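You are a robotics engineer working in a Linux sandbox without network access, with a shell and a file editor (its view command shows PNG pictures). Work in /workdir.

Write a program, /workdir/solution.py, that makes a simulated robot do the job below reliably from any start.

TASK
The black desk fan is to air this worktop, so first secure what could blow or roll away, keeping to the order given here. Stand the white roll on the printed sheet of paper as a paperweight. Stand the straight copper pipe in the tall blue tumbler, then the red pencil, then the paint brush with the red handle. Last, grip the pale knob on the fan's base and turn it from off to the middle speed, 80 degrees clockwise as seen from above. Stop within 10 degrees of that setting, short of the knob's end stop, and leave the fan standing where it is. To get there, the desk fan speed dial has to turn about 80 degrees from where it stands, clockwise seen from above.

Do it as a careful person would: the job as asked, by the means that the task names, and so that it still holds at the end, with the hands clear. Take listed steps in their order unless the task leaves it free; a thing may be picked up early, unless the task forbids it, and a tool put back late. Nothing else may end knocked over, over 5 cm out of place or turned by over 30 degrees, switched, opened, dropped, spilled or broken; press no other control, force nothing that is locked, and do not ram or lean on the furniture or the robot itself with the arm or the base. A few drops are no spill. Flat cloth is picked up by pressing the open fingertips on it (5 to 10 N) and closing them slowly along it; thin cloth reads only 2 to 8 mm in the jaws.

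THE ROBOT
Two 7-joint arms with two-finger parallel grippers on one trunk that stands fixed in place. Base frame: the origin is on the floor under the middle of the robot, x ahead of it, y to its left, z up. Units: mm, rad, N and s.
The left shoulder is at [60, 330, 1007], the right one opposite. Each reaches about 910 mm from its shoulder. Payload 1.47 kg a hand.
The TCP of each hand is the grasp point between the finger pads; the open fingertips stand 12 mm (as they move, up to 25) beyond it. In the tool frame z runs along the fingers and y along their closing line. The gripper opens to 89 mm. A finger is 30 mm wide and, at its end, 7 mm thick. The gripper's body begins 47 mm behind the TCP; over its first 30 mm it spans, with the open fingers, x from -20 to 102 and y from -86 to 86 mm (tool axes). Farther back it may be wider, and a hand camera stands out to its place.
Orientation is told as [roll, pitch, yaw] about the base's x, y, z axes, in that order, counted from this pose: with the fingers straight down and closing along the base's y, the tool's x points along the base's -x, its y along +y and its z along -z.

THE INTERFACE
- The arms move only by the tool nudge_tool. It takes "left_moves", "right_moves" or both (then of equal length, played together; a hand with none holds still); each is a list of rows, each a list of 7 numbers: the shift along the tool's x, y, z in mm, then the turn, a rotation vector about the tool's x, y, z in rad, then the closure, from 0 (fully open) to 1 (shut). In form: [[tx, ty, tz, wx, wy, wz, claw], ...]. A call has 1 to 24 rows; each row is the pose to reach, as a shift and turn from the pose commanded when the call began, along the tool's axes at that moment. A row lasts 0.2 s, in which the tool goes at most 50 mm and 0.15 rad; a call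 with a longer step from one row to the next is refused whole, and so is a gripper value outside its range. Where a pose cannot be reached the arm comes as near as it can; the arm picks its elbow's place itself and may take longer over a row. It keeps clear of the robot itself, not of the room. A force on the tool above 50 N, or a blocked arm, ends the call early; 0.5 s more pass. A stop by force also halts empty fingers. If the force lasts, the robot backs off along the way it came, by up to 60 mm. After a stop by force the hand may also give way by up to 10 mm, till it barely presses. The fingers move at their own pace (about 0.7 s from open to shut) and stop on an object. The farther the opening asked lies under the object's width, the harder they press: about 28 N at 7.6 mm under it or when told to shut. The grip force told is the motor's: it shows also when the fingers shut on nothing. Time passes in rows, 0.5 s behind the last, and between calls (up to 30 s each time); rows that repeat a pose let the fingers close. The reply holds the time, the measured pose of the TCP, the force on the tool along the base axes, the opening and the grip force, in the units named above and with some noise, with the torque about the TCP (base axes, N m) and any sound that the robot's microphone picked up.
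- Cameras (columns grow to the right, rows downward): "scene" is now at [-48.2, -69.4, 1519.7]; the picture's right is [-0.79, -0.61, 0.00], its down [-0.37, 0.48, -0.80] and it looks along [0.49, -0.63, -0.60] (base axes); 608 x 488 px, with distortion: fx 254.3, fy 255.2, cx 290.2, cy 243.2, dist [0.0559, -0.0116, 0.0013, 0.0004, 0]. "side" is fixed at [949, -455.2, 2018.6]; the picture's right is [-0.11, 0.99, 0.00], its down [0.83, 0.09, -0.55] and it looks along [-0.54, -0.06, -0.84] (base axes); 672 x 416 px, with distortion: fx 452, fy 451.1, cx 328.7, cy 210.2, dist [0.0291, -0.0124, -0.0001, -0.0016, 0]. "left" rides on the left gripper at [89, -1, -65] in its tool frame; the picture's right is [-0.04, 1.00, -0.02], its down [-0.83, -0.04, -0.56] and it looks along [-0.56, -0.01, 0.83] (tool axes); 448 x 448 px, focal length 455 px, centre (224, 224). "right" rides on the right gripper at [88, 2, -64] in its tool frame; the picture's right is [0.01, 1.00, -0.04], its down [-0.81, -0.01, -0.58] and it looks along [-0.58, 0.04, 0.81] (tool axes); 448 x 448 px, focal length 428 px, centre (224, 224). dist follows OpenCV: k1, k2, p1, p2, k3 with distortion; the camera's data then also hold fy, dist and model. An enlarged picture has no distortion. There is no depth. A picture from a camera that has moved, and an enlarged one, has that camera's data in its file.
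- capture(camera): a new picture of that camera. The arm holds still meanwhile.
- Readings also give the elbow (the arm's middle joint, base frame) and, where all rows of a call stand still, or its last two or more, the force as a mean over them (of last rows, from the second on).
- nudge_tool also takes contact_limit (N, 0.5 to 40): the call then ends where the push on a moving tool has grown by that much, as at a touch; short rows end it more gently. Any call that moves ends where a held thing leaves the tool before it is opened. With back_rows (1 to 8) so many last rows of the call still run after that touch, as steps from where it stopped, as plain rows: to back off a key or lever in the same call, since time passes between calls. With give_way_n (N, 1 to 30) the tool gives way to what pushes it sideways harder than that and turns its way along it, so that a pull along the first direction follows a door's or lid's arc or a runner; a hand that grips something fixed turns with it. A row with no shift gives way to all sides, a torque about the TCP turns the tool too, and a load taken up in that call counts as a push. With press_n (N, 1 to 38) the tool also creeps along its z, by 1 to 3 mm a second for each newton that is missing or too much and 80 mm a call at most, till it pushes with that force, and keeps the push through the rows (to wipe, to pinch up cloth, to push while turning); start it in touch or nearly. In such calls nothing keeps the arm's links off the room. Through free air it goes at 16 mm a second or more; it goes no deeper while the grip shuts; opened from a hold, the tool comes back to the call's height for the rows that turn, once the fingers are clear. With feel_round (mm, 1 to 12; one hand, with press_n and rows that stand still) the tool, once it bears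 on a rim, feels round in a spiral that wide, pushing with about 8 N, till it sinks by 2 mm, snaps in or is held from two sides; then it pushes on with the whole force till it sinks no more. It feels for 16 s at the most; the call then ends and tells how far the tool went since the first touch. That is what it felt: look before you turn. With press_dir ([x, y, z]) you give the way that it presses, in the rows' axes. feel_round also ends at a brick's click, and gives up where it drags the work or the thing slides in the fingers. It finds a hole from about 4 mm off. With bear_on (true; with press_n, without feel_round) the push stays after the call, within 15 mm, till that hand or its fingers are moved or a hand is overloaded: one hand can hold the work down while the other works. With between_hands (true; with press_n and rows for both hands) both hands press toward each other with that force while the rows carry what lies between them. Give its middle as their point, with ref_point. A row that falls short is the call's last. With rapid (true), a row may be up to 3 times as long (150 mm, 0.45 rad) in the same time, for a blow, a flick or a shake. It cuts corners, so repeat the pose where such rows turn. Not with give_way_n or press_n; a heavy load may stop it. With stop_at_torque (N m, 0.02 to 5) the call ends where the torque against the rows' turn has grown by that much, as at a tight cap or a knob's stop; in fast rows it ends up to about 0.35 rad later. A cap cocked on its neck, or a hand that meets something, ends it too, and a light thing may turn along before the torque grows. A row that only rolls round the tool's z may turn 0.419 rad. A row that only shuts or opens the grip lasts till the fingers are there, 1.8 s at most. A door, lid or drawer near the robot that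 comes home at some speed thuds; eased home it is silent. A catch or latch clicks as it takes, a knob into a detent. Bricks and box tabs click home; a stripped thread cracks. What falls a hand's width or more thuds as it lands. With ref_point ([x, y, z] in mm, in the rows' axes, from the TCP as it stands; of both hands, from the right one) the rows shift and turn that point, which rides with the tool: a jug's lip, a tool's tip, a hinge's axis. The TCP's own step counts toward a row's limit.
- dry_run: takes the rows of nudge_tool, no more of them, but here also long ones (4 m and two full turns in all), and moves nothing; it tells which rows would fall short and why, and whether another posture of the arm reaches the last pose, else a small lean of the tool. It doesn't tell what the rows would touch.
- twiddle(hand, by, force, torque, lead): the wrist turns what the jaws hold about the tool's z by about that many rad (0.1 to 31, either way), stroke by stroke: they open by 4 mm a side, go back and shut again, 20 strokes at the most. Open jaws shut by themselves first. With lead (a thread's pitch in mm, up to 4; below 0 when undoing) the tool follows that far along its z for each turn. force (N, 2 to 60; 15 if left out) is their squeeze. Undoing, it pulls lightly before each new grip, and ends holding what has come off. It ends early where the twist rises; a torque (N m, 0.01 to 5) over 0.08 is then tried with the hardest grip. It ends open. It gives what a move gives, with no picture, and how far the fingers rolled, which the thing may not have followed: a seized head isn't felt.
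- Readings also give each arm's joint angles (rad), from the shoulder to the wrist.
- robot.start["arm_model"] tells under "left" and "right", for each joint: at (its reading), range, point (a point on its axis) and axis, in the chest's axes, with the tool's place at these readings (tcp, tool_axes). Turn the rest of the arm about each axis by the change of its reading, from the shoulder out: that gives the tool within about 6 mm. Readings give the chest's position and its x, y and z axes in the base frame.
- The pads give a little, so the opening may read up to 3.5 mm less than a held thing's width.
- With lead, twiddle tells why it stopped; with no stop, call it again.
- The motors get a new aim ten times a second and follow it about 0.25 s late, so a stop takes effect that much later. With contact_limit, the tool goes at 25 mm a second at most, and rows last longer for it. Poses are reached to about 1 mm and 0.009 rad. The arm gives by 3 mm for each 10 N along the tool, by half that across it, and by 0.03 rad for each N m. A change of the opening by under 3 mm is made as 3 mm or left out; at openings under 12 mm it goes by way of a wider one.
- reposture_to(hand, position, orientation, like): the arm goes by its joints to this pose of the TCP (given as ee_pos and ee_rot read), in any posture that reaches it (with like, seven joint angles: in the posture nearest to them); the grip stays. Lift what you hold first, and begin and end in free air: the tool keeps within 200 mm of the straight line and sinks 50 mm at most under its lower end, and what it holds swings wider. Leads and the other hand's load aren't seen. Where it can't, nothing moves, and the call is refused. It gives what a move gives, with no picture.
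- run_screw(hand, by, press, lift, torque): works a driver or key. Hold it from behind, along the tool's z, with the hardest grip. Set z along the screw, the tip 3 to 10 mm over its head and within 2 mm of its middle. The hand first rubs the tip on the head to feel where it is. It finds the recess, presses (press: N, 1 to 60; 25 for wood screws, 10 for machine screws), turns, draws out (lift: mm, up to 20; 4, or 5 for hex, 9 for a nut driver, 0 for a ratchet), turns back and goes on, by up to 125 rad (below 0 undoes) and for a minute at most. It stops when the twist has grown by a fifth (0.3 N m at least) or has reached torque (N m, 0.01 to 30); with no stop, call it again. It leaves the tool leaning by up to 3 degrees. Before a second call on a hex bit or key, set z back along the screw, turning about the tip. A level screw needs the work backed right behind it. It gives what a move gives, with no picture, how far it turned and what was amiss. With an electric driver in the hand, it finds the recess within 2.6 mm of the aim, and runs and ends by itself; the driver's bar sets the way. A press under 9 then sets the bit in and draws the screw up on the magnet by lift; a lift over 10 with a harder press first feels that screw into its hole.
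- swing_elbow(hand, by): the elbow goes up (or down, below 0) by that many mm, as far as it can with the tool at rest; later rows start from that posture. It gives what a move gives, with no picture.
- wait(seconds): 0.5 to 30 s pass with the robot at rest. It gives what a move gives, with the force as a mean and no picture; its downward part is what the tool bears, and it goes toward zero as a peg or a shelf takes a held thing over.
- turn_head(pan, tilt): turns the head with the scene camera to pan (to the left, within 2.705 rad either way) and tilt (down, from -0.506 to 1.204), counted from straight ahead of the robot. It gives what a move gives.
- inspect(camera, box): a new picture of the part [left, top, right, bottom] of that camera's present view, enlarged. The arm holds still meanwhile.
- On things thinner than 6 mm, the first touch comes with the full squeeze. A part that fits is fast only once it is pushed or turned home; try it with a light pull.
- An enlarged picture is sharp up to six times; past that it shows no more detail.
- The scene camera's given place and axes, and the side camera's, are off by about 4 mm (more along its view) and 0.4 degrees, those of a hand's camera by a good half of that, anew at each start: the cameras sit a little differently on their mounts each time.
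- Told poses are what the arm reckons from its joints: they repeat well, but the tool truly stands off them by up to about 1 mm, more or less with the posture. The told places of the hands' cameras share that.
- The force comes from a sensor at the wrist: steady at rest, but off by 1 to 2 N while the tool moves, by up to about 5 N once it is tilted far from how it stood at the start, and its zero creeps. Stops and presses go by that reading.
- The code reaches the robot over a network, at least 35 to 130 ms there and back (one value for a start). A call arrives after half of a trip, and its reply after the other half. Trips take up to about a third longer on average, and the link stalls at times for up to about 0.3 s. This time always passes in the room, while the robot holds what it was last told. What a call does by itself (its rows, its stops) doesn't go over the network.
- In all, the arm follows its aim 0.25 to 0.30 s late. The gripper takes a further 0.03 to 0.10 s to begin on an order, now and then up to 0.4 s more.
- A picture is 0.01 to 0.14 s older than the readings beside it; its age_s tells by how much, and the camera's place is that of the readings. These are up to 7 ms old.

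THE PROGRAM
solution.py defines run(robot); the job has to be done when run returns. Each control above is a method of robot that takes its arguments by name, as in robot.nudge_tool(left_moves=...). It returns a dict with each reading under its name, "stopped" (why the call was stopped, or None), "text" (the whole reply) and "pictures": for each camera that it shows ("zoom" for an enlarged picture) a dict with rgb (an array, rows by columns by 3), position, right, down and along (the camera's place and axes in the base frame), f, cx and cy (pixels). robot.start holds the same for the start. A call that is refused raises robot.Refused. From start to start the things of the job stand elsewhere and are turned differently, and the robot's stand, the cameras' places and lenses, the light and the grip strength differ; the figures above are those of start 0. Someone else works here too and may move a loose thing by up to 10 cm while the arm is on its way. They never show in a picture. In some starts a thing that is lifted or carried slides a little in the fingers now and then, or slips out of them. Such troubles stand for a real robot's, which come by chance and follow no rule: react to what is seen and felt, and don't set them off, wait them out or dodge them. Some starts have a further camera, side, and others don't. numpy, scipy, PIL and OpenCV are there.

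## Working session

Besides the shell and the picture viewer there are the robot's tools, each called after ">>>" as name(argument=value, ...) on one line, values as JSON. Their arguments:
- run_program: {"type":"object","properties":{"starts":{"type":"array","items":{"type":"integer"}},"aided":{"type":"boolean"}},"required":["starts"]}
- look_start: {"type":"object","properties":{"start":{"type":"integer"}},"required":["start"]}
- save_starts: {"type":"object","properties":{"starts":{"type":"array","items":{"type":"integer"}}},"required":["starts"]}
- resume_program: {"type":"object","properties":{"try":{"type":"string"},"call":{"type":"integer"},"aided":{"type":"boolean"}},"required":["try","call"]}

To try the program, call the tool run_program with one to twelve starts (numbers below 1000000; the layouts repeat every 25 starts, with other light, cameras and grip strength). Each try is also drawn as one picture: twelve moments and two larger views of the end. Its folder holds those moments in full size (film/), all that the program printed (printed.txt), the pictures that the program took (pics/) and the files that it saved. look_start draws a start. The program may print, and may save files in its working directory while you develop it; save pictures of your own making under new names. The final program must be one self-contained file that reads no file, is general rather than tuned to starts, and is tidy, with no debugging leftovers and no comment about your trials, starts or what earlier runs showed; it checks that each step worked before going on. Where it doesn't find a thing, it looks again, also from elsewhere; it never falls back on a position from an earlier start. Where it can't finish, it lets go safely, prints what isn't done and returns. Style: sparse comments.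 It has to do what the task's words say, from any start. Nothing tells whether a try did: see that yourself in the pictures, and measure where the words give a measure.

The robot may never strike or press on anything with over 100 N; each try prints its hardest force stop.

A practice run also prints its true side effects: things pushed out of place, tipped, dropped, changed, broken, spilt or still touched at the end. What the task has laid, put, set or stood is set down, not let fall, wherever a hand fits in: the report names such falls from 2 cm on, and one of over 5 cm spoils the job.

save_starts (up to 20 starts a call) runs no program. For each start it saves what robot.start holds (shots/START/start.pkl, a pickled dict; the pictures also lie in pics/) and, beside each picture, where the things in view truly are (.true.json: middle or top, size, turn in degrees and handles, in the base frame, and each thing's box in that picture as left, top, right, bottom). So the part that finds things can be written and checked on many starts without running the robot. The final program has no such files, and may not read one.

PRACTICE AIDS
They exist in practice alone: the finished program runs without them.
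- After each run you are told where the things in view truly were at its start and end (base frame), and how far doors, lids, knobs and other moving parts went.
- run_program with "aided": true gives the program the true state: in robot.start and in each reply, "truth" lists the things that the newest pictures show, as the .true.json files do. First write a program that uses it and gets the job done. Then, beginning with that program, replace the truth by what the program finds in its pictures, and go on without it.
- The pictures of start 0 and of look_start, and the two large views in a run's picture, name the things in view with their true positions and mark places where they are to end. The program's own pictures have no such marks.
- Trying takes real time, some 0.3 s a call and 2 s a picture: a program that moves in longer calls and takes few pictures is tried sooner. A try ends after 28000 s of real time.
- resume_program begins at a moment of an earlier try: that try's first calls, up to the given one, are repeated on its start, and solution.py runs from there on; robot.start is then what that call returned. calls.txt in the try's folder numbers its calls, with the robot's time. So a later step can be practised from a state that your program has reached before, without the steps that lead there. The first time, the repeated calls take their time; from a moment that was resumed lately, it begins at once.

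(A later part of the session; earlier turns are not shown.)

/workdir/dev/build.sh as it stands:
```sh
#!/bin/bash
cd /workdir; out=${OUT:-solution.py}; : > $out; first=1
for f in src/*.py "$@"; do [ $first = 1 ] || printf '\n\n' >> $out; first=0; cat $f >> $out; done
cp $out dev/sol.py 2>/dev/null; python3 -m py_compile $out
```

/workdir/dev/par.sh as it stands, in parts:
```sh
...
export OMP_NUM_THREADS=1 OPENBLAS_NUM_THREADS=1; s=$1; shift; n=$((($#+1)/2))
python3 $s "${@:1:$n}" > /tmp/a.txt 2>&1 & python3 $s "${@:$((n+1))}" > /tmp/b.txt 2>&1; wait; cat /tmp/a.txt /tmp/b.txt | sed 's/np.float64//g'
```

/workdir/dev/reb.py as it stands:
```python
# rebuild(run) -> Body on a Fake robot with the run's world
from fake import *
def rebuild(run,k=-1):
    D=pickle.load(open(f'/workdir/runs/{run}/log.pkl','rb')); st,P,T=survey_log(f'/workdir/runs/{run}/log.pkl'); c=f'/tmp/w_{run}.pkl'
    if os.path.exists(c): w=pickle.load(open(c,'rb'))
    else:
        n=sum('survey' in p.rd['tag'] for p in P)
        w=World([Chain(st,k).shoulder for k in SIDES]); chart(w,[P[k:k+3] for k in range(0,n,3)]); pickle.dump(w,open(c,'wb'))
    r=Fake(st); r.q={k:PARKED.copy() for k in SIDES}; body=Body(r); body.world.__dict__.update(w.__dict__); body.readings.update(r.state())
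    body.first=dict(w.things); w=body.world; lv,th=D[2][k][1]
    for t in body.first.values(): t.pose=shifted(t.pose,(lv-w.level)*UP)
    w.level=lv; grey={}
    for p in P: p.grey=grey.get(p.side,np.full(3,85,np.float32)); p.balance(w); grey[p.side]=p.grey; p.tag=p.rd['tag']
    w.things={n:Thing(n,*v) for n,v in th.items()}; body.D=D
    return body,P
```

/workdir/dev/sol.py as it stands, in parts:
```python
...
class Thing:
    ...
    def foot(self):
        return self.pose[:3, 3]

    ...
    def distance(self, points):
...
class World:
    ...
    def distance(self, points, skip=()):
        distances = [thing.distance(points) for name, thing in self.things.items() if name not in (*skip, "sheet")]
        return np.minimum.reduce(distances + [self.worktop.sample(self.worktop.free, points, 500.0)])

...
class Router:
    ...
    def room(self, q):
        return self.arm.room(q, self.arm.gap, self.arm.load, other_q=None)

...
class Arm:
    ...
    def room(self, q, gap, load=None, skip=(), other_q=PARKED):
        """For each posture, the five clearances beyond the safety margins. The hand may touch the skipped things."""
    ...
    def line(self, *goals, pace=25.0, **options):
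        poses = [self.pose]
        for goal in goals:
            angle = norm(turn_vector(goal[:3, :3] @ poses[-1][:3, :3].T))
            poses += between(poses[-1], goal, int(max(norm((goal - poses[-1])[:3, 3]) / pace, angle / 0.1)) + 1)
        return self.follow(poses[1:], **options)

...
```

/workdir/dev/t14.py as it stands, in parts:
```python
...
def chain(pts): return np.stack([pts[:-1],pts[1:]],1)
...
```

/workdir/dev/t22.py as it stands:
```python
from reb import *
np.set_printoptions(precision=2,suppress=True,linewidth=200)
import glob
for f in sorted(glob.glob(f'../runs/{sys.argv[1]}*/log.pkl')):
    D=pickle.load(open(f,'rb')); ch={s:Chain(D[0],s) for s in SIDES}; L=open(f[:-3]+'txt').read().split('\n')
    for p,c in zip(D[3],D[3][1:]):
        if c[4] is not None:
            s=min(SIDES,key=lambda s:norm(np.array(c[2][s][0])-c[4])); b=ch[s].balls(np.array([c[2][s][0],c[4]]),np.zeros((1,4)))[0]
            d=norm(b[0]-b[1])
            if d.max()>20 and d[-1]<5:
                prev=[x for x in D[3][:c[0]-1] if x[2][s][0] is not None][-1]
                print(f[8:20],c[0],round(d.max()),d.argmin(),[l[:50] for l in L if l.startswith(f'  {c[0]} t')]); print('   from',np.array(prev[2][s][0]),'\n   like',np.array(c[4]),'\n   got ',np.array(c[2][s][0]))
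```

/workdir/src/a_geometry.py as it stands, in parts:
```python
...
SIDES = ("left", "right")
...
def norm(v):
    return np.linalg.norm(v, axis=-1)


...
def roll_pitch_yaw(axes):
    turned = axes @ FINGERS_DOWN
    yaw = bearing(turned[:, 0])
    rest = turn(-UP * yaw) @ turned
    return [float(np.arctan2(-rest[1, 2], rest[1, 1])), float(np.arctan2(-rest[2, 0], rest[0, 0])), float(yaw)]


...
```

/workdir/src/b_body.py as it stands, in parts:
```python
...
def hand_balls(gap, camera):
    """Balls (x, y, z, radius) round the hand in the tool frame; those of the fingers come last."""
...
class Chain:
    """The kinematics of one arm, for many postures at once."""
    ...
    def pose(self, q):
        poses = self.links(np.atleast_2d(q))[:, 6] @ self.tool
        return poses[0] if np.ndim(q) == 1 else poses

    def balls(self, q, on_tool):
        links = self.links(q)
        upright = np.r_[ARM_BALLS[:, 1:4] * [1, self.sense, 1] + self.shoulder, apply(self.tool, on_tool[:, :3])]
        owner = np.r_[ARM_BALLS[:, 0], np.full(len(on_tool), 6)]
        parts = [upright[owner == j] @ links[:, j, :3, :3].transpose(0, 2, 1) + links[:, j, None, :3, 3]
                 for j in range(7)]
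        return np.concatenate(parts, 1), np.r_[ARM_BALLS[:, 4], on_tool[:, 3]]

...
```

View /workdir/pics/a.png

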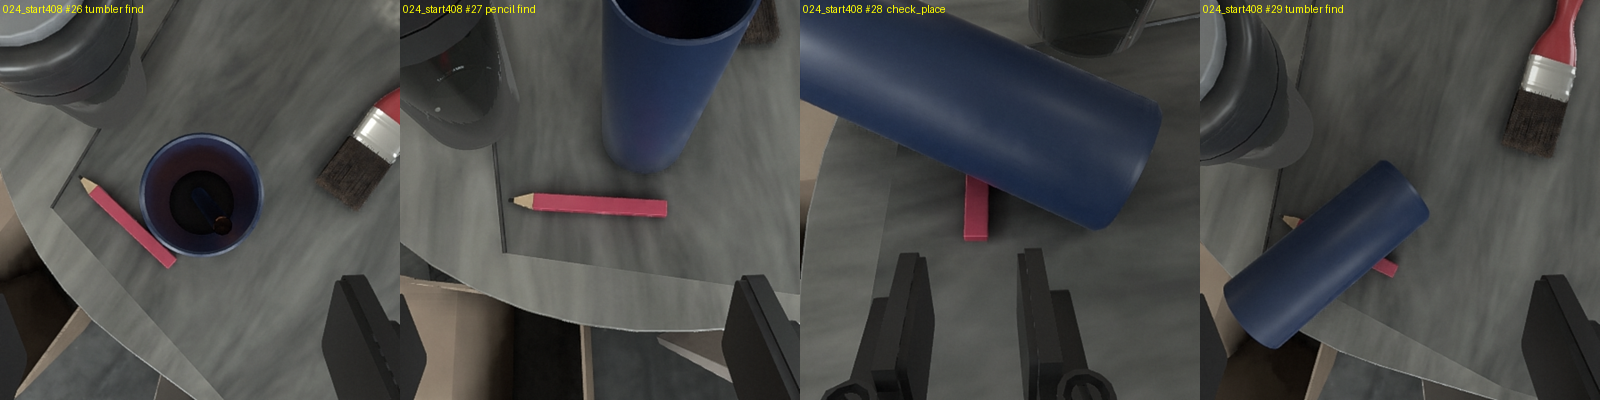

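```bash
cd /workdir/dev && python3 t22.py 024 ; cat > t30.py <<'E'
from reb import *
np.set_printoptions(precision=2,suppress=True,linewidth=200)
run=sys.argv[1]; body,P=rebuild(run,0); w=body.world; C=body.D[3]; side=sys.argv[2]; arm=body.arms[SIDES.index(side)]
print({n:t.foot.round() for n,t in w.things.items()})
for n in map(int,sys.argv[3:]):
    c=C[n-1]; prev=[x for x in C[:n-1] if x[2][side][0] is not None][-1]
    a,b=np.array(prev[2][side][0]),np.array(c[2][side][0]); gap=c[2][side][1]
    print(n,'from',a,'\n   like',np.array(c[4]),'\n   got',b)
    q=np.linspace(a,b,15); cen,r=arm.chain.balls(q,hand_balls(gap,arm.camera)); d=w.things['tumbler'].distance(cen)-r
    for k in range(15): print('    ',arm.chain.pose(q[k])[:3,3].round(),'tumbler',d[k].min().round(),d[k].argmin(),cen[k,d[k].argmin()].round(),arm.room(q[k:k+1],gap).round())
E
python3 t30.py 024_start408 left 105 108 109
```

```text
024_start402 66 33 0 ['  66 t115.8 repos l find>face>swing>swing [ 586.7 ']
   from [ 0.23  0.03 -0.54  1.77  0.02  1.1  -0.01] 
   like [-0.47  0.02 -0.3   1.78  1.16  1.12 -1.6 ] 
   got  [-0.06  0.02 -0.71  1.78  1.16  1.12 -1.6 ]
024_start403 83 35 0 ['  83 t145.7 repos r find>face>swing>swing [ 567.2 ']
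   from [-0.02 -0.35 -0.01  0.6   0.03  1.2  -0.01] 
   like [ 0.4   0.11 -0.55  0.84 -1.12  0.09  1.29] 
   got  [-0.03  0.1  -0.02  0.82 -1.29  0.14  1.35]
024_start404 12 21 0 ['  12 t20.5 repos r survey>survey_triple>swing [ 34']
   from [-0.05 -0.35 -0.01  0.6   0.06  1.2  -0.02] 
   like [-1.89 -0.87  0.01  1.39  1.81  2.1  -0.56] 
   got  [-1.79 -0.87  0.03  1.38  1.71  2.03 -0.57]
024_start404 31 21 0 ['  31 t46.4 repos r feel_level>swing>swing [ 563.  ']
   from [-2.1  -0.55 -0.1   1.15  1.21  1.99 -0.68] 
   like [-2.32 -1.11  0.55  1.37  1.47  1.79 -0.41] 
   got  [-2.25 -1.07  0.61  1.37  1.38  1.73 -0.4 ]
024_start404 151 21 0 ['  151 t274.4 repos r ridge_bearing>find>face>swing']
   from [-0.09  1.14 -1.15  1.67  0.36  0.18  1.72] 
   like [ 0.52  1.75 -1.61  2.31 -0.18 -0.85  1.84] 
   got  [ 0.53  1.68 -1.56  2.31 -0.12 -0.83  1.72]
024_start405 18 21 0 ['  18 t21.7 repos l survey>survey_triple>swing [ 28']
   from [-1.64 -0.81  0.07  1.42  0.83  1.7  -0.57] 
   like [-1.96 -0.83 -0.02  1.56  1.42  1.96 -0.82] 
   got  [-1.86 -0.84 -0.02  1.57  1.34  1.88 -0.81]
024_start407 17 20 0 ['  17 t25.4 repos l survey>survey_triple>swing [ 28']
   from [-1.31 -0.66  0.13  1.13  0.35  1.68 -0.14] 
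   like [-1.91 -0.73 -0.04  1.43  1.43  2.1  -0.84] 
   got  [-1.8  -0.73 -0.04  1.44  1.35  2.02 -0.83]
024_start407 169 52 0 ['  169 t293.3 repos l insert>swing [ 258.1  451.2 1']
   from [ 0.54  0.69 -1.38  1.12 -1.17  2.17 -1.47] 
   like [ 0.59  0.88 -1.75  1.38 -1.14  2.46 -2.1 ] 
   got  [ 0.6   0.69 -1.54  1.36 -1.31  2.64 -2.02]
024_start410 17 22 0 ['  17 t21.8 repos l survey>survey_triple>swing [ 30']
   from [-1.13 -0.8   0.1   1.37  0.51  1.51 -0.18] 
   like [-1.86 -0.83 -0.04  1.57  1.69  2.17 -0.6 ] 
   got  [-1.75 -0.83 -0.04  1.57  1.61  2.1  -0.61]
024_start410 18 24 0 ['  18 t22.9 repos l survey>survey_triple>swing [ 31']
   from [-1.75 -0.83 -0.04  1.57  1.61  2.1  -0.61] 
   like [-2.13 -0.84  0.01  1.62  1.83  2.28 -0.78] 
   got  [-2.01 -0.84  0.01  1.62  1.74  2.2  -0.79]
024_start410 24 21 0 ['  24 t26.7 repos l survey>survey_triple>swing [ 39']
   from [-2.   -1.01 -0.08  1.64  1.7   2.16 -0.61] 
   like [-1.89 -0.83  0.22  1.44  2.02  2.12 -0.63] 
   got  [-1.78 -0.81  0.23  1.43  1.92  2.05 -0.66]
024_start410 45 24 0 ['  45 t70.9 repos l feel_level>swing>swing [ 533.2 ']
   from [-0.56 -0.16  0.31  1.28  0.16  1.14 -0.72] 
   like [-1.18  0.04  0.68  1.93  0.35  1.11 -1.45] 
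   got  [-0.89  0.04  0.38  1.93  0.37  1.11 -1.46]
024_start410 118 61 0 ['  118 t309.8 repos l take>find>face>swing [ 581.9 ']
   from [-1.   -0.96  0.52  2.22  0.04  0.68  0.46] 
   like [-1.73 -1.22  1.24  1.88  0.26  0.98  1.02] 
   got  [-1.65 -1.01  1.31  1.89 -0.03  0.96  1.22]
024_start410 155 22 0 ['  155 t480.1 repos l take>find>face>swing [ 580.9 ']
   from [-0.03 -0.23  0.02  2.05 -1.03  0.92  1.29] 
   like [-0.2   0.05  0.48  1.8  -1.16  1.51  1.89] 
   got  [ 0.06  0.04  0.22  1.81 -1.14  1.49  1.89]
{'sheet': array([780., 517., 897.]), 'tumbler': array([541., 831., 897.]), 'pencil': array([477., 868., 897.]), 'brush': array([746., 737., 897.]), 'fan': array([539., 196., 897.]), 'knob': array([539., 196., 933.]), 'roll': array([778., 519., 897.])}
105 from [-0.76  0.17 -0.09  1.39  0.07  0.97 -0.13] 
   like [-0.87  0.29 -0.5   1.51  1.01  1.25 -1.58] 
   got [-0.9   0.29 -0.46  1.51  1.    1.24 -1.57]
     [ 500.  806. 1213.] tumbler 119.0 49 [ 528.  767. 1198.] [[214. 113. 299. 155. 227.]]
     [ 490.  812. 1199.] tumbler 107.0 49 [ 516.  772. 1185.] [[214. 104. 286. 155. 228.]]
     [ 481.  817. 1187.] tumbler 96.0 49 [ 504.  776. 1173.] [[213.  96. 274. 155. 229.]]
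     [ 471.  823. 1175.] tumbler 87.0 49 [ 493.  779. 1162.] [[213.  87. 263. 155. 229.]]
     [ 462.  827. 1165.] tumbler 81.0 49 [ 482.  783. 1153.] [[213.  81. 252. 154. 230.]]
     [ 454.  832. 1155.] tumbler 77.0 49 [ 471.  786. 1144.] [[213.  77. 241. 154. 231.]]
     [ 445.  836. 1147.] tumbler 75.0 55 [ 478.  799. 1149.] [[212.  75. 232. 154. 232.]]
     [ 437.  840. 1140.] tumbler 73.0 55 [ 468.  801. 1143.] [[212.  73. 224. 153. 233.]]
     [ 429.  844. 1134.] tumbler 74.0 55 [ 458.  804. 1137.] [[212.  74. 218. 153. 233.]]
     [ 421.  849. 1128.] tumbler 77.0 55 [ 448.  807. 1132.] [[211.  77. 212. 152. 234.]]
     [ 413.  853. 1124.] tumbler 81.0 55 [ 438.  810. 1129.] [[211.  81. 208. 150. 235.]]
     [ 406.  858. 1121.] tumbler 87.0 55 [ 428.  814. 1126.] [[210.  87. 205. 148. 236.]]
     [ 398.  863. 1119.] tumbler 94.0 55 [ 418.  818. 1124.] [[210.  94. 204. 146. 237.]]
     [ 390.  869. 1118.] tumbler 102.0 55 [ 408.  823. 1122.] [[210. 102. 204. 145. 237.]]
     [ 382.  875. 1118.] tumbler 111.0 55 [ 398.  828. 1121.] [[209. 109. 204. 143. 238.]]
108 from [-0.9   0.29 -0.46  1.51  1.    1.25 -1.58] 
   like [-0.15  0.56 -0.8   1.77  1.95 -0.42 -1.54] 
   got [-0.13  0.57 -0.83  1.76  1.98 -0.41 -1.56]
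     [ 382.  874. 1119.] tumbler 103.0 55 [ 406.  859. 1114.] [[209. 103. 197. 143. 238.]]
     [ 399.  892. 1116.] tumbler 91.0 55 [ 424.  879. 1111.] [[208.  83. 194. 148. 234.]]
     [ 412.  909. 1112.] tumbler 87.0 55 [ 438.  898. 1108.] [[207.  69. 190. 152. 229.]]
     [ 421.  924. 1107.] tumbler 87.0 55 [ 449.  915. 1103.] [[206.  54. 185. 156. 225.]]
     [ 427.  937. 1101.] tumbler 91.0 47 [ 440.  921. 1095.] [[205.  45. 179. 157. 221.]]
     [ 430.  948. 1094.] tumbler 85.0 39 [ 421.  873. 1114.] [[197.  41. 173. 156. 216.]]
     [ 429.  956. 1087.] tumbler 79.0 39 [ 428.  881. 1105.] [[180.  42. 165. 155. 212.]]
     [ 425.  962. 1079.] tumbler 76.0 39 [ 431.  886. 1096.] [[163.  46. 157. 153. 208.]]
     [ 418.  964. 1070.] tumbler 75.0 39 [ 432.  890. 1086.] [[150.  54. 149. 150. 204.]]
     [ 408.  963. 1061.] tumbler 77.0 39 [ 430.  890. 1076.] [[136.  64. 140. 146. 200.]]
     [ 396.  959. 1053.] tumbler 80.0 39 [ 426.  889. 1067.] [[124.  73. 131. 141. 196.]]
     [ 382.  951. 1045.] tumbler 84.0 39 [ 419.  884. 1057.] [[114.  80. 123. 135. 193.]]
     [ 366.  939. 1037.] tumbler 89.0 39 [ 411.  877. 1048.] [[108.  85. 115. 129. 189.]]
     [ 349.  924. 1031.] tumbler 95.0 39 [ 401.  866. 1040.] [[103.  91. 108. 122. 186.]]
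     [ 332.  904. 1025.] tumbler 104.0 39 [ 390.  853. 1033.] [[102. 100. 103. 114. 183.]]
109 from [-0.13  0.57 -0.83  1.76  1.98 -0.41 -1.56] 
   like [ 0.18  0.6  -0.74  1.7   2.22 -0.69 -1.32] 
   got [ 0.13  0.57 -0.65  1.71  2.14 -0.72 -1.27]
     [ 332.  904. 1025.] tumbler 104.0 39 [ 390.  853. 1033.] [[102. 100. 103. 114. 183.]]
     [ 344.  895. 1024.] tumbler 91.0 39 [ 402.  844. 1032.] [[103.  87. 101. 113. 182.]]
     [ 356.  885. 1022.] tumbler 78.0 39 [ 414.  834. 1032.] [[105.  74. 100. 111. 181.]]
     [ 368.  875. 1020.] tumbler 67.0 39 [ 425.  825. 1032.] [[106.  63.  98. 109. 180.]]
     [ 379.  865. 1019.] tumbler 57.0 39 [ 437.  814. 1031.] [[105.  53.  97. 108. 179.]]
     [ 390.  854. 1017.] tumbler 48.0 39 [ 448.  804. 1031.] [[105.  44.  95. 106. 178.]]
     [ 400.  843. 1015.] tumbler 42.0 39 [ 458.  793. 1030.] [[104.  38.  94. 105. 177.]]
     [ 411.  831. 1013.] tumbler 39.0 39 [ 468.  782. 1030.] [[103.  35.  92. 103. 176.]]
     [ 421.  819. 1011.] tumbler 39.0 39 [ 478.  770. 1029.] [[102.  35.  90. 101. 176.]]
     [ 430.  807. 1009.] tumbler 41.0 39 [ 487.  759. 1029.] [[102.  37.  89.  99. 175.]]
     [ 439.  795. 1008.] tumbler 41.0 47 [ 460.  800. 1003.] [[ 98.  41.  87.  98. 174.]]
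     [ 448.  782. 1006.] tumbler 38.0 55 [ 466.  805. 1005.] [[ 89.  38.  86.  96. 173.]]
     [ 456.  770. 1004.] tumbler 36.0 55 [ 475.  792. 1004.] [[ 80.  36.  84.  94. 173.]]
     [ 464.  756. 1002.] tumbler 37.0 55 [ 483.  779. 1002.] [[ 69.  37.  82.  92. 172.]]
     [ 472.  743. 1000.] tumbler 42.0 55 [ 490.  766. 1000.] [[ 59.  42.  80.  91. 172.]]
```

```bash
cd /workdir/dev && cat > t31.py <<'E'
from reb import *
body,P=rebuild('024_start408',0); C=body.D[3]
print([list(np.round(C[n-1][4],5)) for n in (108,109)])
E
python3 t31.py | sed 's/np.float64//g' > /tmp/likes.txt; cat /tmp/likes.txt; cat > x_one.py <<E
LIKES=$(cat /tmp/likes.txt)
def run(robot):
    ch=Chain(robot.start,'left') if 'arm_model' in robot.start else None
    print(robot.start['t'],robot.start['left_joint angles'])
    for q in np.array(LIKES)[:1]:
        T=ch.pose(q)
        r=robot.reposture_to(hand='left',position=T[:3,3].tolist(),orientation=roll_pitch_yaw(T[:3,:3]),like=q.tolist())
        print(r['text'][:700])
    robot.wait(seconds=1)
E
cd .. && dev/build.sh dev/x_one.py
```

```text
[[(-0.14774), (0.5588), (-0.80375), (1.76565), (1.95007), (-0.42416), (-1.54135)], [(0.1837), (0.60477), (-0.73732), (1.69549), (2.21781), (-0.69033), (-1.3243)]]
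```

>>> resume_program(try="024_start408", call=107)

```text
start 408: the program ran to its end; ended at 202 s after 2 calls; force stops 0; side effects: blue tumbler tipped; blue tumbler was pushed out of place; picture: runs/025_start408/film.png
truly, at the start (base frame, mm): masking film roll middle [768.0, 848.0, 944.0], turned -151.0 degrees; delivery note middle [778.0, 519.0, 897.0], its own corners [[697.0, 619.0, 897.0], [657.0, 476.0, 897.0], [859.0, 419.0, 897.0], [899.0, 561.0, 897.0]], 100% lying open; copper pipe offcut middle [674.0, 634.0, 904.0], turned 11.0 degrees; tall tumbler middle [540.0, 832.0, 987.0], turned -95.0 degrees; carpenters pencil middle [477.0, 877.0, 900.0], turned 87.0 degrees; paint brush middle [740.0, 739.0, 905.0], turned -176.0 degrees; desk fan speed dial middle [539.0, 193.0, 944.0], turned to 0.0 degrees (shut 0.0, open 120.0); desk fan vanes middle [565.0, 204.0, 1162.0], turned to 0.0 degrees (shut 0.0, open 180.0); desk fan middle [604.0, 220.0, 1096.0], turned -68.0 degrees
truly, at the end (base frame, mm): masking film roll middle [778.0, 519.0, 944.0], turned 119.0 degrees; delivery note middle [779.0, 519.0, 897.0], its own corners [[698.0, 619.0, 897.0], [657.0, 477.0, 897.0], [859.0, 418.0, 897.0], [900.0, 561.0, 897.0]], 100% lying open; copper pipe offcut middle [506.0, 873.0, 910.0], turned -33.0 degrees; tall tumbler middle [487.0, 887.0, 939.0], turned -99.0 degrees; carpenters pencil middle [475.0, 877.0, 900.0], turned 87.0 degrees; paint brush middle [740.0, 739.0, 905.0], turned -176.0 degrees; desk fan speed dial middle [539.0, 193.0, 944.0], turned to 0.0 degrees (shut 0.0, open 120.0); drink shaker middle [566.0, 984.0, 979.0], turned 138.0 degrees; drink shaker lid middle [566.0, 984.0,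 1093.0], turned 138.0 degrees
truly, parts that move: desk fan speed dial turns from 0 (shut) to 120 (open) degrees: 0 at the start, 0 to 0 on the way, 0 at the end; desk fan vanes turns from 0 (shut) to 180 (open) degrees: 0 at the start, 0 to 0 on the way, 0 at the end; shallow glass cupboard door turns from 0 (shut) to 100 (open) degrees: 19.7 at the start, 19.7 to 19.7 on the way, 19.7 at the end
197.4 [-0.902, 0.291, -0.463, 1.511, 1.004, 1.25, -1.576]
t: 200.8
left_ee_pos: [331.8, 904.4, 1026.5]
left_ee_rot: [-0.525, 1.03, -2.133]
left_force: [0.2, 0.5, 0.6]
left_moment: [-0.12, 0.03, 0.04]
left_finger_gap: 26.5
left_grip_force: 0.0
left_joint angles: [-0.126, 0.571, -0.834, 1.761, 1.981, -0.414, -1.56]
left_elbow: [242.1, 392.0, 1233.9]
right_ee_pos: [254.4, -329.5, 1757.3]
right_ee_rot: [-3.129, 1.454, 0.014]
right_force: [0.4, 1.0, 0.1]
right_moment: [0.01, 0.0, -0.15]
right_finger_gap: 88.8
right_grip_force: 0.1
right_joint angles: [-0.005, -0.312, 0.0, 0.529, 0.007, 1.237, 0.0]
right_elbow: [19.9, -330.2, 1301.8]
chest position: [0.0, -0.0, 1007.2]
chest axes: [[1.0, 0.0, 0.0], [0.0, 1.0, 0.0], [0.0, 0.0, 1.0]]
head pan, tilt: [0.473
```

```bash
cd /workdir && dev/build.sh dev/x_log.py && ls runs/025_start408/film && cd dev && cat > t32.py <<'E'
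from reb import *
import re,glob
np.set_printoptions(precision=2,suppress=True,linewidth=200)
R=[]
for f in sorted(glob.glob('../runs/02[0-4]*/log.pkl')):
    D=pickle.load(open(f,'rb'))
    if len(D)<4: continue
    ch={s:Chain(D[0],s) for s in SIDES}; C=D[3]
    T={int(m[1]):(float(m[2]),m[3],m[4]) for m in re.finditer(r'^  (\d+) t([\d.]+) \w+ (\w) (\S+)',open(f[:-3]+'txt').read(),re.M)}
    for p,c in zip(C,C[1:]):
        if c[4] is not None and p[0] in T:
            s='left' if T[c[0]][1]=='l' else 'right'
            a,b=np.array(p[2][s][0]),np.array(c[2][s][0])
            way=ch[s].pose(np.linspace(a,b,13))[:,:3,3]
            bulge, sag = norm(way - np.linspace(way[0], way[-1], 13)).max(), way[[0, -1], 2].min() - way[:, 2].min()
            R.append((f[8:20],c[0],p[4] is not None and T[p[0]][1]==T[c[0]][1],T[c[0]][0]-T[p[0]][0],a,b,bulge,sag,norm(np.diff(way,axis=0)).sum(),s,bool(c[3])))
pickle.dump(R,open('/tmp/legs.pkl','wb'))
print(len(R))
E
python3 t32.py; python3 - <<'E'
import pickle,numpy as np,cv2
R=pickle.load(open('/tmp/legs.pkl','rb'))
im=np.full((600,1400,3),255,np.uint8)
for r in R:
    dq=np.abs(r[5]-r[4]); col=(200,0,0) if r[2] else (0,170,0)
    big=r[:2]==('024_start408',108)
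    for ox,x in ((0,dq.max()*150),(700,r[8]*0.6)):
        cv2.circle(im,(int(ox+x),int(600-r[3]*100)),6 if big else 1,(0,0,255) if big else col,-1)
for t in range(1,6): cv2.line(im,(0,600-100*t),(1400,600-100*t),(200,200,200))
for t in range(1,5): cv2.line(im,(150*t,0),(150*t,600),(200,200,200))
cv2.imwrite('/workdir/pics/a.png',im)
E
```

```text
00_0s.png
01_12s.png
02_30s.png
03_53s.png
04_66s.png
05_88s.png
06_104s.png
07_124s.png
08_141s.png
09_157s.png
10_186s.png
11_202s.png
2298
```

View /workdir/pics/a.png

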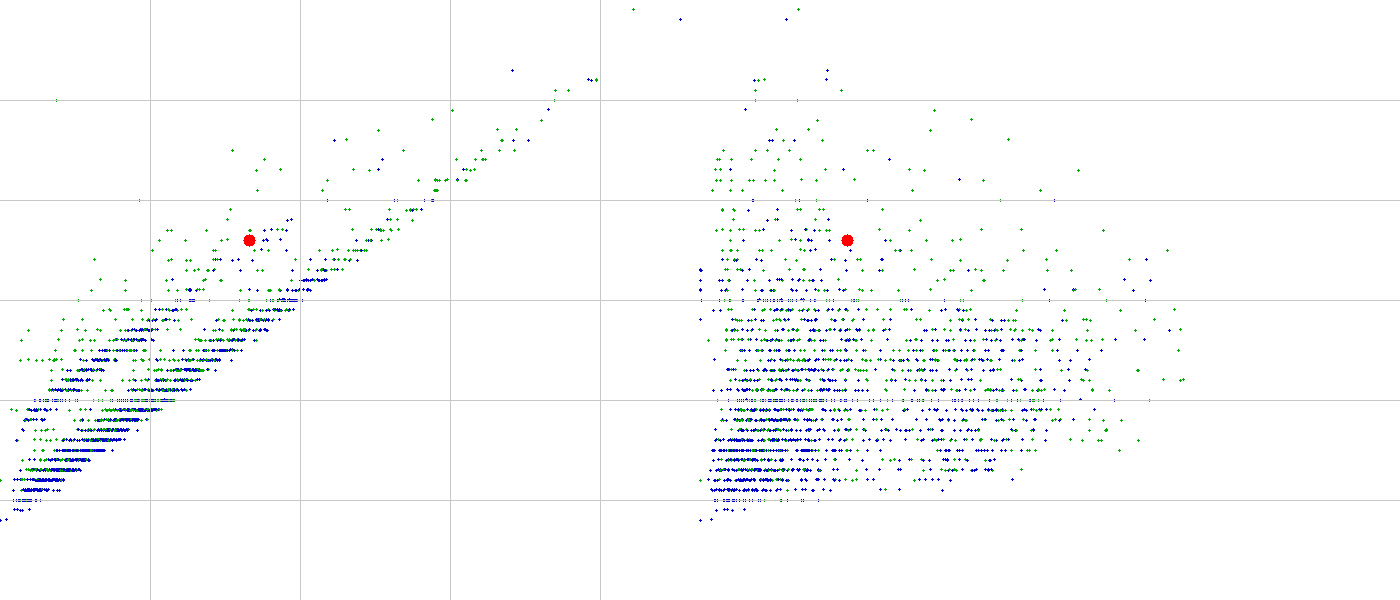

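View /workdir/runs/025_start408/film.png

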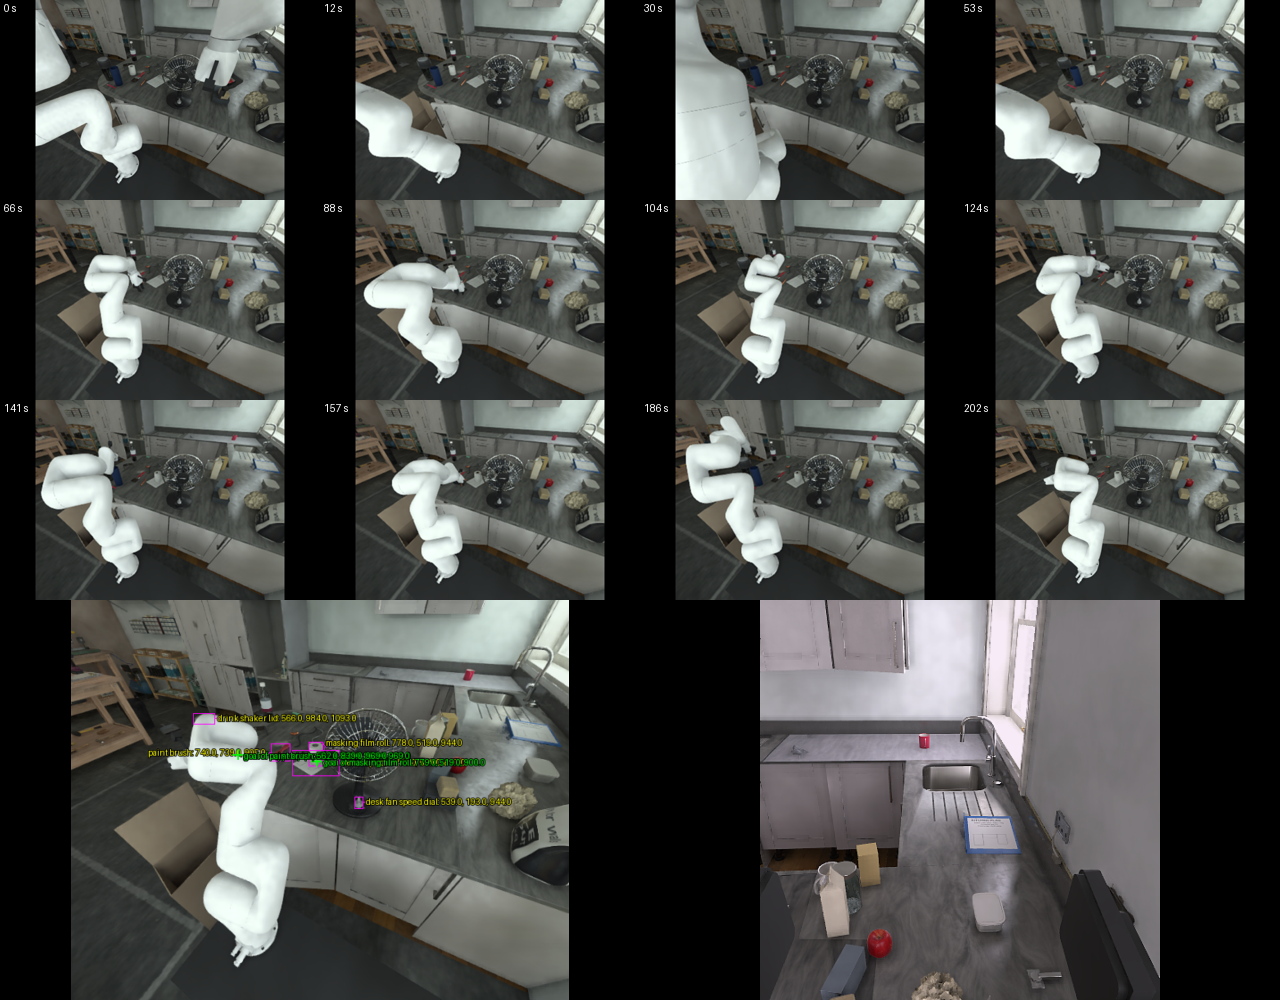

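```bash
cd /workdir/dev && python3 - <<'E'
import pickle,numpy as np,cv2
np.set_printoptions(precision=2,suppress=True,linewidth=200)
R=[r for r in pickle.load(open('/tmp/legs.pkl','rb')) if r[2]]
dq=np.array([np.abs(r[5]-r[4]) for r in R]); t=np.array([r[3] for r in R]); ex=t-0.85-1.1*dq.max(1)
bul=np.array([r[6] for r in R]); sag=np.array([r[7] for r in R]); L=np.array([r[8] for r in R]); load=np.array([r[10] for r in R])
print(np.histogram(ex,np.arange(-0.2,1.6,0.1)))
up=ex>0.4
print(len(R),up.mean(),'load',up[load].mean(),up[~load].mean())
for j in range(7): m=dq.argmax(1)==j; print('argmax',j,m.sum(),up[m].mean().round(2))
for lo,hi in((0,10),(10,30),(30,60),(60,90),(90,140)): m=(bul>=lo)&(bul<hi); print('bulge',lo,m.sum(),up[m].mean().round(2))
for lo,hi in((-1,.1),(.1,5),(5,15),(15,40)): m=(sag>=lo)&(sag<hi); print('sag',lo,m.sum(),up[m].mean().round(2))
for lo,hi in((0,100),(100,200),(200,300),(300,500),(500,1000)): m=(L>=lo)&(L<hi); print('len',lo,m.sum(),up[m].mean().round(2))
for r,e in list(zip(R,ex))[::1]:
    if e>0.4 and r[0].startswith('024_start40'): print(r[0],r[1],round(e,1),r[4],r[5]-r[4],round(r[6]),round(r[7]),round(r[8]),r[9][0],int(r[10]))
E
```

```text
(array([ 58, 420, 413, 167,  42,  16,   2,   2,  31, 110,  90,  13,   1,   0,   1,   0,   0]), array([-0.2, -0.1,  0. ,  0.1,  0.2,  0.3,  0.4,  0.5,  0.6,  0.7,  0.8,  0.9,  1. ,  1.1,  1.2,  1.3,  1.4,  1.5]))
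1366 0.18301610541727673 load 0.16233766233766234 0.1890359168241966
argmax 0 77 0.21
argmax 1 38 0.26
argmax 2 58 0.31
argmax 3 97 0.23
argmax 4 228 0.17
argmax 5 123 0.23
argmax 6 745 0.16
bulge 0 463 0.14
bulge 10 423 0.16
bulge 30 352 0.25
bulge 60 93 0.2
bulge 90 34 0.21
sag -1 1171 0.2
sag 0.1 119 0.08
sag 5 48 0.04
sag 15 28 0.14
len 0 373 0.08
len 100 462 0.18
len 200 176 0.19
len 300 260 0.32
len 500 95 0.23
024_start400 2 0.8 [ 0.92 -0.35 -0.    0.61  0.02  1.19 -1.77] [-0.87  0.01  0.01 -0.02 -0.07  0.01  1.78] 21 0 182 l 0
024_start400 47 0.7 [-0.69  0.23 -0.24  1.66 -0.2   1.28  1.58] [ 0.08 -0.09  0.03 -0.05 -0.5  -0.48 -0.58] 21 0 214 r 0
024_start400 61 0.4 [-0.59  0.36 -0.2   1.58  0.45  0.95  0.47] [-0.01  0.27 -0.12 -0.25 -0.62 -0.11 -1.04] 10 0 182 r 1
024_start400 90 0.6 [-0.2   0.65 -1.32  1.14  0.33  1.22 -2.48] [-0.11  0.05 -0.   -0.06 -0.06  0.09  0.05] 1 0 61 r 1
024_start400 196 0.7 [-1.64  0.72 -0.35  1.2   0.95  1.31  0.48] [-0.42  0.14  0.38 -0.01  0.42  0.19 -2.53] 21 8 51 r 0
024_start401 98 0.8 [ 0.34 -0.68 -0.53  1.96  1.03  0.61 -2.52] [ 0.09 -0.22 -0.03  0.21  0.62 -0.98 -0.02] 51 0 260 l 0
024_start401 109 0.8 [ 0.55 -0.84 -0.57  2.45  1.73 -0.73 -2.39] [-0.02  0.11  0.09 -0.02 -0.25  0.22  0.07] 7 0 110 l 1
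024_start401 139 0.8 [-0.39  0.35  0.33  0.95  0.76  1.78  0.65] [-0.21  0.18  0.26 -0.15 -0.01  0.24  0.99] 7 1 55 l 1
024_start401 202 0.9 [-0.04 -0.48  0.02  2.07 -1.25  0.82 -1.34] [-0.1   0.13 -0.08 -0.05  0.48  0.23  0.68] 11 0 158 l 1
024_start401 267 0.8 [ 0.41 -0.09  0.14  1.65 -1.46  1.88 -1.38] [ 0.05  0.1   0.07 -0.06 -0.03 -0.17 -0.14] 3 0 116 l 1
024_start401 327 0.8 [ 1.03  0.28 -0.02  1.49 -1.53  1.07  2.04] [-0.07  0.09 -0.06  0.04  0.09  0.15  0.2 ] 5 0 144 r 0
024_start402 150 0.6 [-0.93 -0.36 -0.4   1.92  1.35  1.42 -1.39] [-0.08 -0.25  0.01  0.21  0.19  0.3   0.01] 3 0 150 l 1
024_start402 176 0.6 [ 1.13  0.93 -0.38  0.72 -0.88  1.23  2.07] [-0.41 -0.31  0.25  0.1  -0.03  0.44 -0.51] 25 0 320 r 0
024_start402 177 0.7 [ 0.72  0.61 -0.13  0.82 -0.9   1.67  1.55] [-0.38 -0.48  0.1  -0.11  0.44 -0.23 -0.77] 28 0 333 r 0
024_start402 203 0.7 [ 0.11  0.2   0.01  0.93  0.79  1.18 -0.93] [-0.17 -0.56 -0.01 -0.3  -0.71  0.01  0.91] 52 0 540 r 0
024_start403 76 0.7 [ 0.02  0.32  0.49  1.63  1.32  0.45 -1.74] [-0.15  0.05 -0.    0.03 -0.09  0.14 -0.04] 2 0 92 l 0
024_start403 87 0.7 [ 0.45  0.11 -0.59  0.85 -1.13  0.08  1.29] [-0.45 -0.46  0.6  -0.25  1.12  1.12 -1.29] 118 0 407 r 0
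024_start403 107 0.7 [ 0.58 -0.53 -0.18  2.74 -1.78  0.6   2.38] [-0.11  0.13  0.15 -0.35  0.35  0.09 -0.47] 6 0 135 l 1
024_start403 108 0.7 [ 0.48 -0.4  -0.03  2.4  -1.43  0.69  1.91] [ 0.11  0.68  0.1  -1.27  1.03  1.08 -3.42] 81 0 212 l 1
024_start403 122 0.8 [ 0.21  0.05 -0.11  0.95  0.44  1.45 -1.  ] [-0.22 -0.42  0.11 -0.3  -0.43 -0.27  1.  ] 52 0 491 l 0
024_start403 153 0.7 [-0.01  0.14  0.31  0.97 -0.29  1.18  0.34] [-0.17  0.5   0.5   0.34 -0.33 -0.01  0.36] 44 0 442 l 0
024_start403 198 0.7 [ 1.9   0.82 -2.07  2.34  0.81  1.24  2.25] [ 0.16 -0.01  0.4  -0.2  -0.19  0.08  0.2 ] 12 0 202 r 0
024_start403 204 0.6 [ 0.75 -0.1  -0.49  1.27 -0.38  1.12  1.01] [-0.74 -0.25  0.49 -0.65  0.38  0.07 -1.01] 66 0 520 r 0
024_start404 32 0.8 [-2.25 -1.07  0.61  1.37  1.38  1.73 -0.4 ] [-0.27 -0.55  0.65  0.22  0.29 -0.19  0.26] 68 0 521 r 0
024_start404 41 0.9 [-1.32 -0.34  0.84  1.49  0.89  1.4  -1.54] [ 0.73  0.99 -0.47 -0.11 -0.75 -0.24 -0.13] 99 0 503 r 0
024_start404 111 0.8 [-0.36  0.17 -0.19  1.66  0.75  0.51  2.08] [-0.02 -0.05 -0.01  0.05  0.01  0.18  0.03] 1 0 38 r 1
024_start404 136 0.7 [ 0.07  0.37 -0.15  1.2  -0.86  1.13 -1.61] [-0.01 -0.02 -0.09  0.13 -0.19  0.07 -0.02] 3 0 102 r 1
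024_start404 179 0.8 [-0.14  0.1  -0.13  1.9  -1.21  1.29  1.88] [ 0.08 -0.22  0.06 -0.66  0.61 -0.04 -0.94] 33 0 374 r 0
024_start405 32 0.8 [-1.12 -0.23 -0.01  1.5   0.67  1.26 -0.13] [ 0.41  0.71 -0.08  0.08 -0.72 -0.51  0.38] 48 0 471 l 0
024_start405 150 0.6 [-0.2  -0.19  0.28  1.49  0.33  0.98 -1.46] [-0.05 -0.05  0.28  0.15 -0.15 -0.04 -0.08] 3 0 134 l 0
024_start405 151 0.6 [-0.25 -0.24  0.56  1.64  0.17  0.93 -1.54] [ 0.   -0.08 -0.01  0.16 -0.05  0.28  0.11] 5 0 129 l 0
024_start405 152 0.7 [-0.25 -0.32  0.55  1.8   0.12  1.22 -1.44] [ 0.1   0.14  0.02  0.27 -0.26 -0.17 -0.55] 7 0 161 l 0
024_start405 163 0.7 [0.3  0.04 0.04 1.02 0.16 1.09 1.18] [-0.26 -0.37 -0.03 -0.44 -0.2   0.12 -1.17] 53 0 508 r 0
024_start405 177 0.6 [ 0.21 -0.01  0.29  0.9  -0.27  1.28 -0.9 ] [ 0.25  0.33  0.22  0.33 -0.22  0.06 -0.91] 37 0 415 r 0
024_start405 181 0.7 [ 0.56  0.45  0.24  1.67  0.75  1.14 -2.29] [ 0.08 -0.12 -0.42  0.4   1.28 -0.06 -0.06] 42 0 185 r 0
024_start406 56 0.7 [-0.94  0.15  0.34  1.68  0.68  0.64 -1.03] [ 0.08  0.16 -0.07 -0.18 -0.12  0.3  -0.1 ] 3 0 64 r 0
024_start406 80 0.7 [-1.31 -0.23 -0.02  1.31 -0.5   1.6   1.54] [-0.07  0.04 -0.22  0.07  0.3   0.12  0.  ] 6 0 111 r 0
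024_start406 128 0.7 [-0.44 -0.07  0.12  1.37 -0.76  2.01 -1.2 ] [-0.09  0.24 -0.11 -0.15 -0.18  0.22 -0.1 ] 6 0 103 r 1
024_start406 168 0.8 [-1.31  0.29 -1.03  0.8   1.12  1.48 -1.04] [-0.56  0.44  0.34  0.16  0.48  0.04 -0.7 ] 36 0 360 r 0
024_start406 169 0.8 [-1.87  0.73 -0.69  0.95  1.6   1.51 -1.74] [-0.06  0.27  0.18 -0.03 -0.01  0.71 -0.22] 28 0 234 r 0
024_start406 174 0.7 [-1.93  0.   -0.42  1.57  0.78  1.87 -1.41] [ 0.36 -0.14 -0.07  0.    0.78  0.14 -0.4 ] 34 0 322 r 0
024_start406 177 0.8 [-0.26  0.95 -1.13  0.83 -0.08  1.67  0.98] [-0.16  0.44 -0.48  0.06  0.24  0.21  0.61] 18 0 181 r 0
024_start406 183 0.7 [-0.76 -0.33 -1.08  1.85 -1.71  0.76  1.61] [-0.22 -0.62 -0.06  0.81 -1.11 -0.21  0.16] 61 0 317 r 0
024_start406 197 0.7 [-2.23  0.43 -0.06  1.58  1.4   1.67 -2.19] [ 0.11  0.3  -0.04 -0.29 -0.22  0.38  0.08] 7 0 110 r 0
024_start406 200 0.7 [-2.1   0.54 -0.13  1.71  1.3   1.88 -2.08] [ 0.02 -0.77 -0.11  0.72  0.24 -0.59 -0.11] 22 0 124 r 0
024_start406 201 0.8 [-2.08 -0.23 -0.23  2.43  1.55  1.29 -2.19] [ 0.18 -0.27  0.13  0.36  0.33 -0.34 -0.09] 13 0 118 r 0
024_start406 204 0.8 [-1.95 -0.18 -0.24  2.45  1.59  0.98 -1.96] [-0.12  0.87  0.09 -1.04 -0.31  0.88 -0.1 ] 46 0 141 r 0
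024_start406 227 0.7 [-2.13  0.2  -0.31  1.87  1.68  1.4  -2.11] [ 0.03  0.53  0.17 -0.57 -0.47  0.66  0.  ] 33 0 221 r 0
024_start406 238 0.8 [-2.12  0.02 -0.21  2.17  1.49  1.42 -2.2 ] [ 0.06 -0.02  0.01  0.24  0.14  0.06  0.02] 2 0 90 r 0
024_start406 253 0.7 [-2.09  0.4  -0.28  1.76  1.35  1.65 -2.14] [ 0.24 -0.85  0.09  1.01  0.37 -0.71 -0.19] 48 0 210 r 0
024_start406 257 0.8 [-1.62 -0.39 -0.42  2.47  1.59  0.55 -2.2 ] [ 0.38 -0.34 -0.42 -0.88 -1.1  -0.01  2.18] 85 0 591 r 0
024_start407 84 0.7 [-0.5  -0.21  0.07  1.2   0.62  1.52 -0.93] [ 0.48 -0.11 -0.07 -0.65 -0.6  -0.3   0.93] 47 0 414 l 0
024_start407 186 0.8 [-0.01 -0.12  0.27  1.32  1.09  0.93 -1.16] [ 0.02  0.22  0.25  0.74  1.07 -0.26 -1.16] 48 0 440 r 0
024_start407 213 0.7 [ 0.69 -0.3   0.15  0.65 -0.04  1.31  1.24] [ 0.02  0.4   0.3  -0.08 -0.52 -0.16 -0.02] 8 0 225 l 0
024_start407 214 0.8 [ 0.71  0.1   0.46  0.57 -0.57  1.15  1.22] [ 0.32  0.63 -0.67  0.58 -0.57  0.64  0.67] 125 0 648 l 0
024_start407 223 0.8 [ 0.91  0.13 -0.12  1.51 -1.25  1.19  1.43] [-0.47 -0.24  0.07 -0.45  0.62  0.   -0.71] 30 0 346 r 0
024_start408 2 0.7 [-1.21 -0.34  0.    0.59 -0.03  1.2   1.59] [ 1.19  0.01 -0.01 -0.02  0.06  0.01 -1.6 ] 37 0 244 l 0
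024_start408 4 0.8 [ 0.94 -0.37  0.    0.64  0.02  1.17 -1.74] [-0.9   0.01  0.01 -0.03 -0.07  0.02  1.75] 22 0 186 r 0
024_start408 150 0.7 [-0.21 -0.24 -0.31  1.1   0.25  1.09 -0.39] [-0.13  0.13 -0.37  0.46  0.23 -0.1  -0.38] 33 0 377 l 0
024_start408 161 0.8 [-0.53  0.25  0.24  0.72  0.53  1.28 -0.79] [ 0.51 -0.61 -0.24 -0.1  -0.5  -0.09  0.78] 60 0 506 l 0
024_start408 171 0.8 [ 0.2  -0.06  0.2   0.96 -0.14  1.25 -1.16] [ 0.28  0.29  0.15  0.34 -0.18  0.08 -1.15] 35 0 402 l 0
024_start408 176 0.6 [ 0.01  0.31 -0.28  0.89  0.    1.69  0.75] [-0.02  0.18  0.02  0.01  0.25  0.16  0.47] 5 0 138 l 0
024_start409 4 0.9 [ 0.89 -0.36  0.    0.62  0.02  1.19 -1.8 ] [-0.86 -0.    0.   -0.   -0.04  0.    1.81] 20 0 176 r 0
024_start409 51 0.8 [-1.11  0.45  1.26  1.48 -0.73  1.61 -2.11] [-0.13  0.3   0.4  -0.23 -0.06  0.1  -0.51] 13 0 76 l 0
024_start409 114 0.8 [-0.23  0.03 -0.06  1.1  -0.55  0.84  0.71] [ 0.27 -0.39  0.06 -0.49  0.5   0.35 -0.7 ] 49 0 500 l 0
```

```bash
cd /workdir/dev && cat > x_one.py <<E
LIKES=$(cat /tmp/likes.txt)
def run(robot):
    ch=Chain(robot.start,'left')
    for q in np.linspace(robot.start['left_joint angles'],LIKES[0],9)[1:]:
        T=ch.pose(q)
        r=robot.reposture_to(hand='left',position=T[:3,3].tolist(),orientation=roll_pitch_yaw(T[:3,:3]),like=q.tolist())
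        print(r['t'],r['left_ee_pos'],r['left_force'],r.get('heard'))
        robot.capture(camera='left')
E
cd .. && dev/build.sh dev/x_one.py
```

```text
(no output)
```

>>> resume_program(try="024_start408", call=107)

```text
start 408: the program ran to its end; ended at 207 s after 16 calls; force stops 0; side effects: none; picture: runs/026_start408/film.png
truly, at the start (base frame, mm): masking film roll middle [768.0, 848.0, 944.0], turned -151.0 degrees; delivery note middle [778.0, 519.0, 897.0], its own corners [[697.0, 619.0, 897.0], [657.0, 476.0, 897.0], [859.0, 419.0, 897.0], [899.0, 561.0, 897.0]], 100% lying open; copper pipe offcut middle [674.0, 634.0, 904.0], turned 11.0 degrees; tall tumbler middle [540.0, 832.0, 987.0], turned -95.0 degrees; carpenters pencil middle [477.0, 877.0, 900.0], turned 87.0 degrees; paint brush middle [740.0, 739.0, 905.0], turned -176.0 degrees; desk fan speed dial middle [539.0, 193.0, 944.0], turned to 0.0 degrees (shut 0.0, open 120.0); desk fan vanes middle [565.0, 204.0, 1162.0], turned to 0.0 degrees (shut 0.0, open 180.0); desk fan middle [604.0, 220.0, 1096.0], turned -68.0 degrees
truly, at the end (base frame, mm): masking film roll middle [778.0, 519.0, 944.0], turned 119.0 degrees; delivery note middle [779.0, 519.0, 897.0], its own corners [[698.0, 619.0, 897.0], [657.0, 477.0, 897.0], [859.0, 418.0, 897.0], [900.0, 561.0, 897.0]], 100% lying open; copper pipe offcut middle [540.0, 823.0, 960.0], turned 74.0 degrees; tall tumbler middle [540.0, 832.0, 987.0], turned -95.0 degrees; carpenters pencil middle [477.0, 877.0, 900.0], turned 87.0 degrees; paint brush middle [740.0, 739.0, 905.0], turned -176.0 degrees; desk fan speed dial middle [539.0, 193.0, 944.0], turned to 0.0 degrees (shut 0.0, open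 120.0); drink shaker middle [566.0, 984.0, 979.0], turned 138.0 degrees; drink shaker lid middle [566.0, 984.0, 1093.0], turned 138.0 degrees
truly, parts that move: desk fan speed dial turns from 0 (shut) to 120 (open) degrees: 0 at the start, 0 to 0 on the way, 0 at the end; desk fan vanes turns from 0 (shut) to 180 (open) degrees: 0 at the start, 0 to 0 on the way, 0 at the end
198.4 [407.9, 905.7, 1113.9] [0.3, 0.1, -0.2] None
199.6 [424.5, 931.3, 1105.5] [0.1, 0.3, 0.0] None
200.7 [428.1, 950.6, 1094.6] [0.2, 0.4, 0.0] None
202.0 [424.0, 962.0, 1080.4] [0.2, 0.1, 0.1] None
203.2 [409.6, 964.2, 1065.5] [0.3, 0.2, -0.3] None
204.3 [388.6, 955.9, 1049.3] [0.7, 0.1, 0.0] None
205.4 [361.1, 936.3, 1037.6] [0.0, 0.3, 0.2] None
206.6 [330.4, 905.2, 1026.6] [0.4, 0.2, 0.2] None
```

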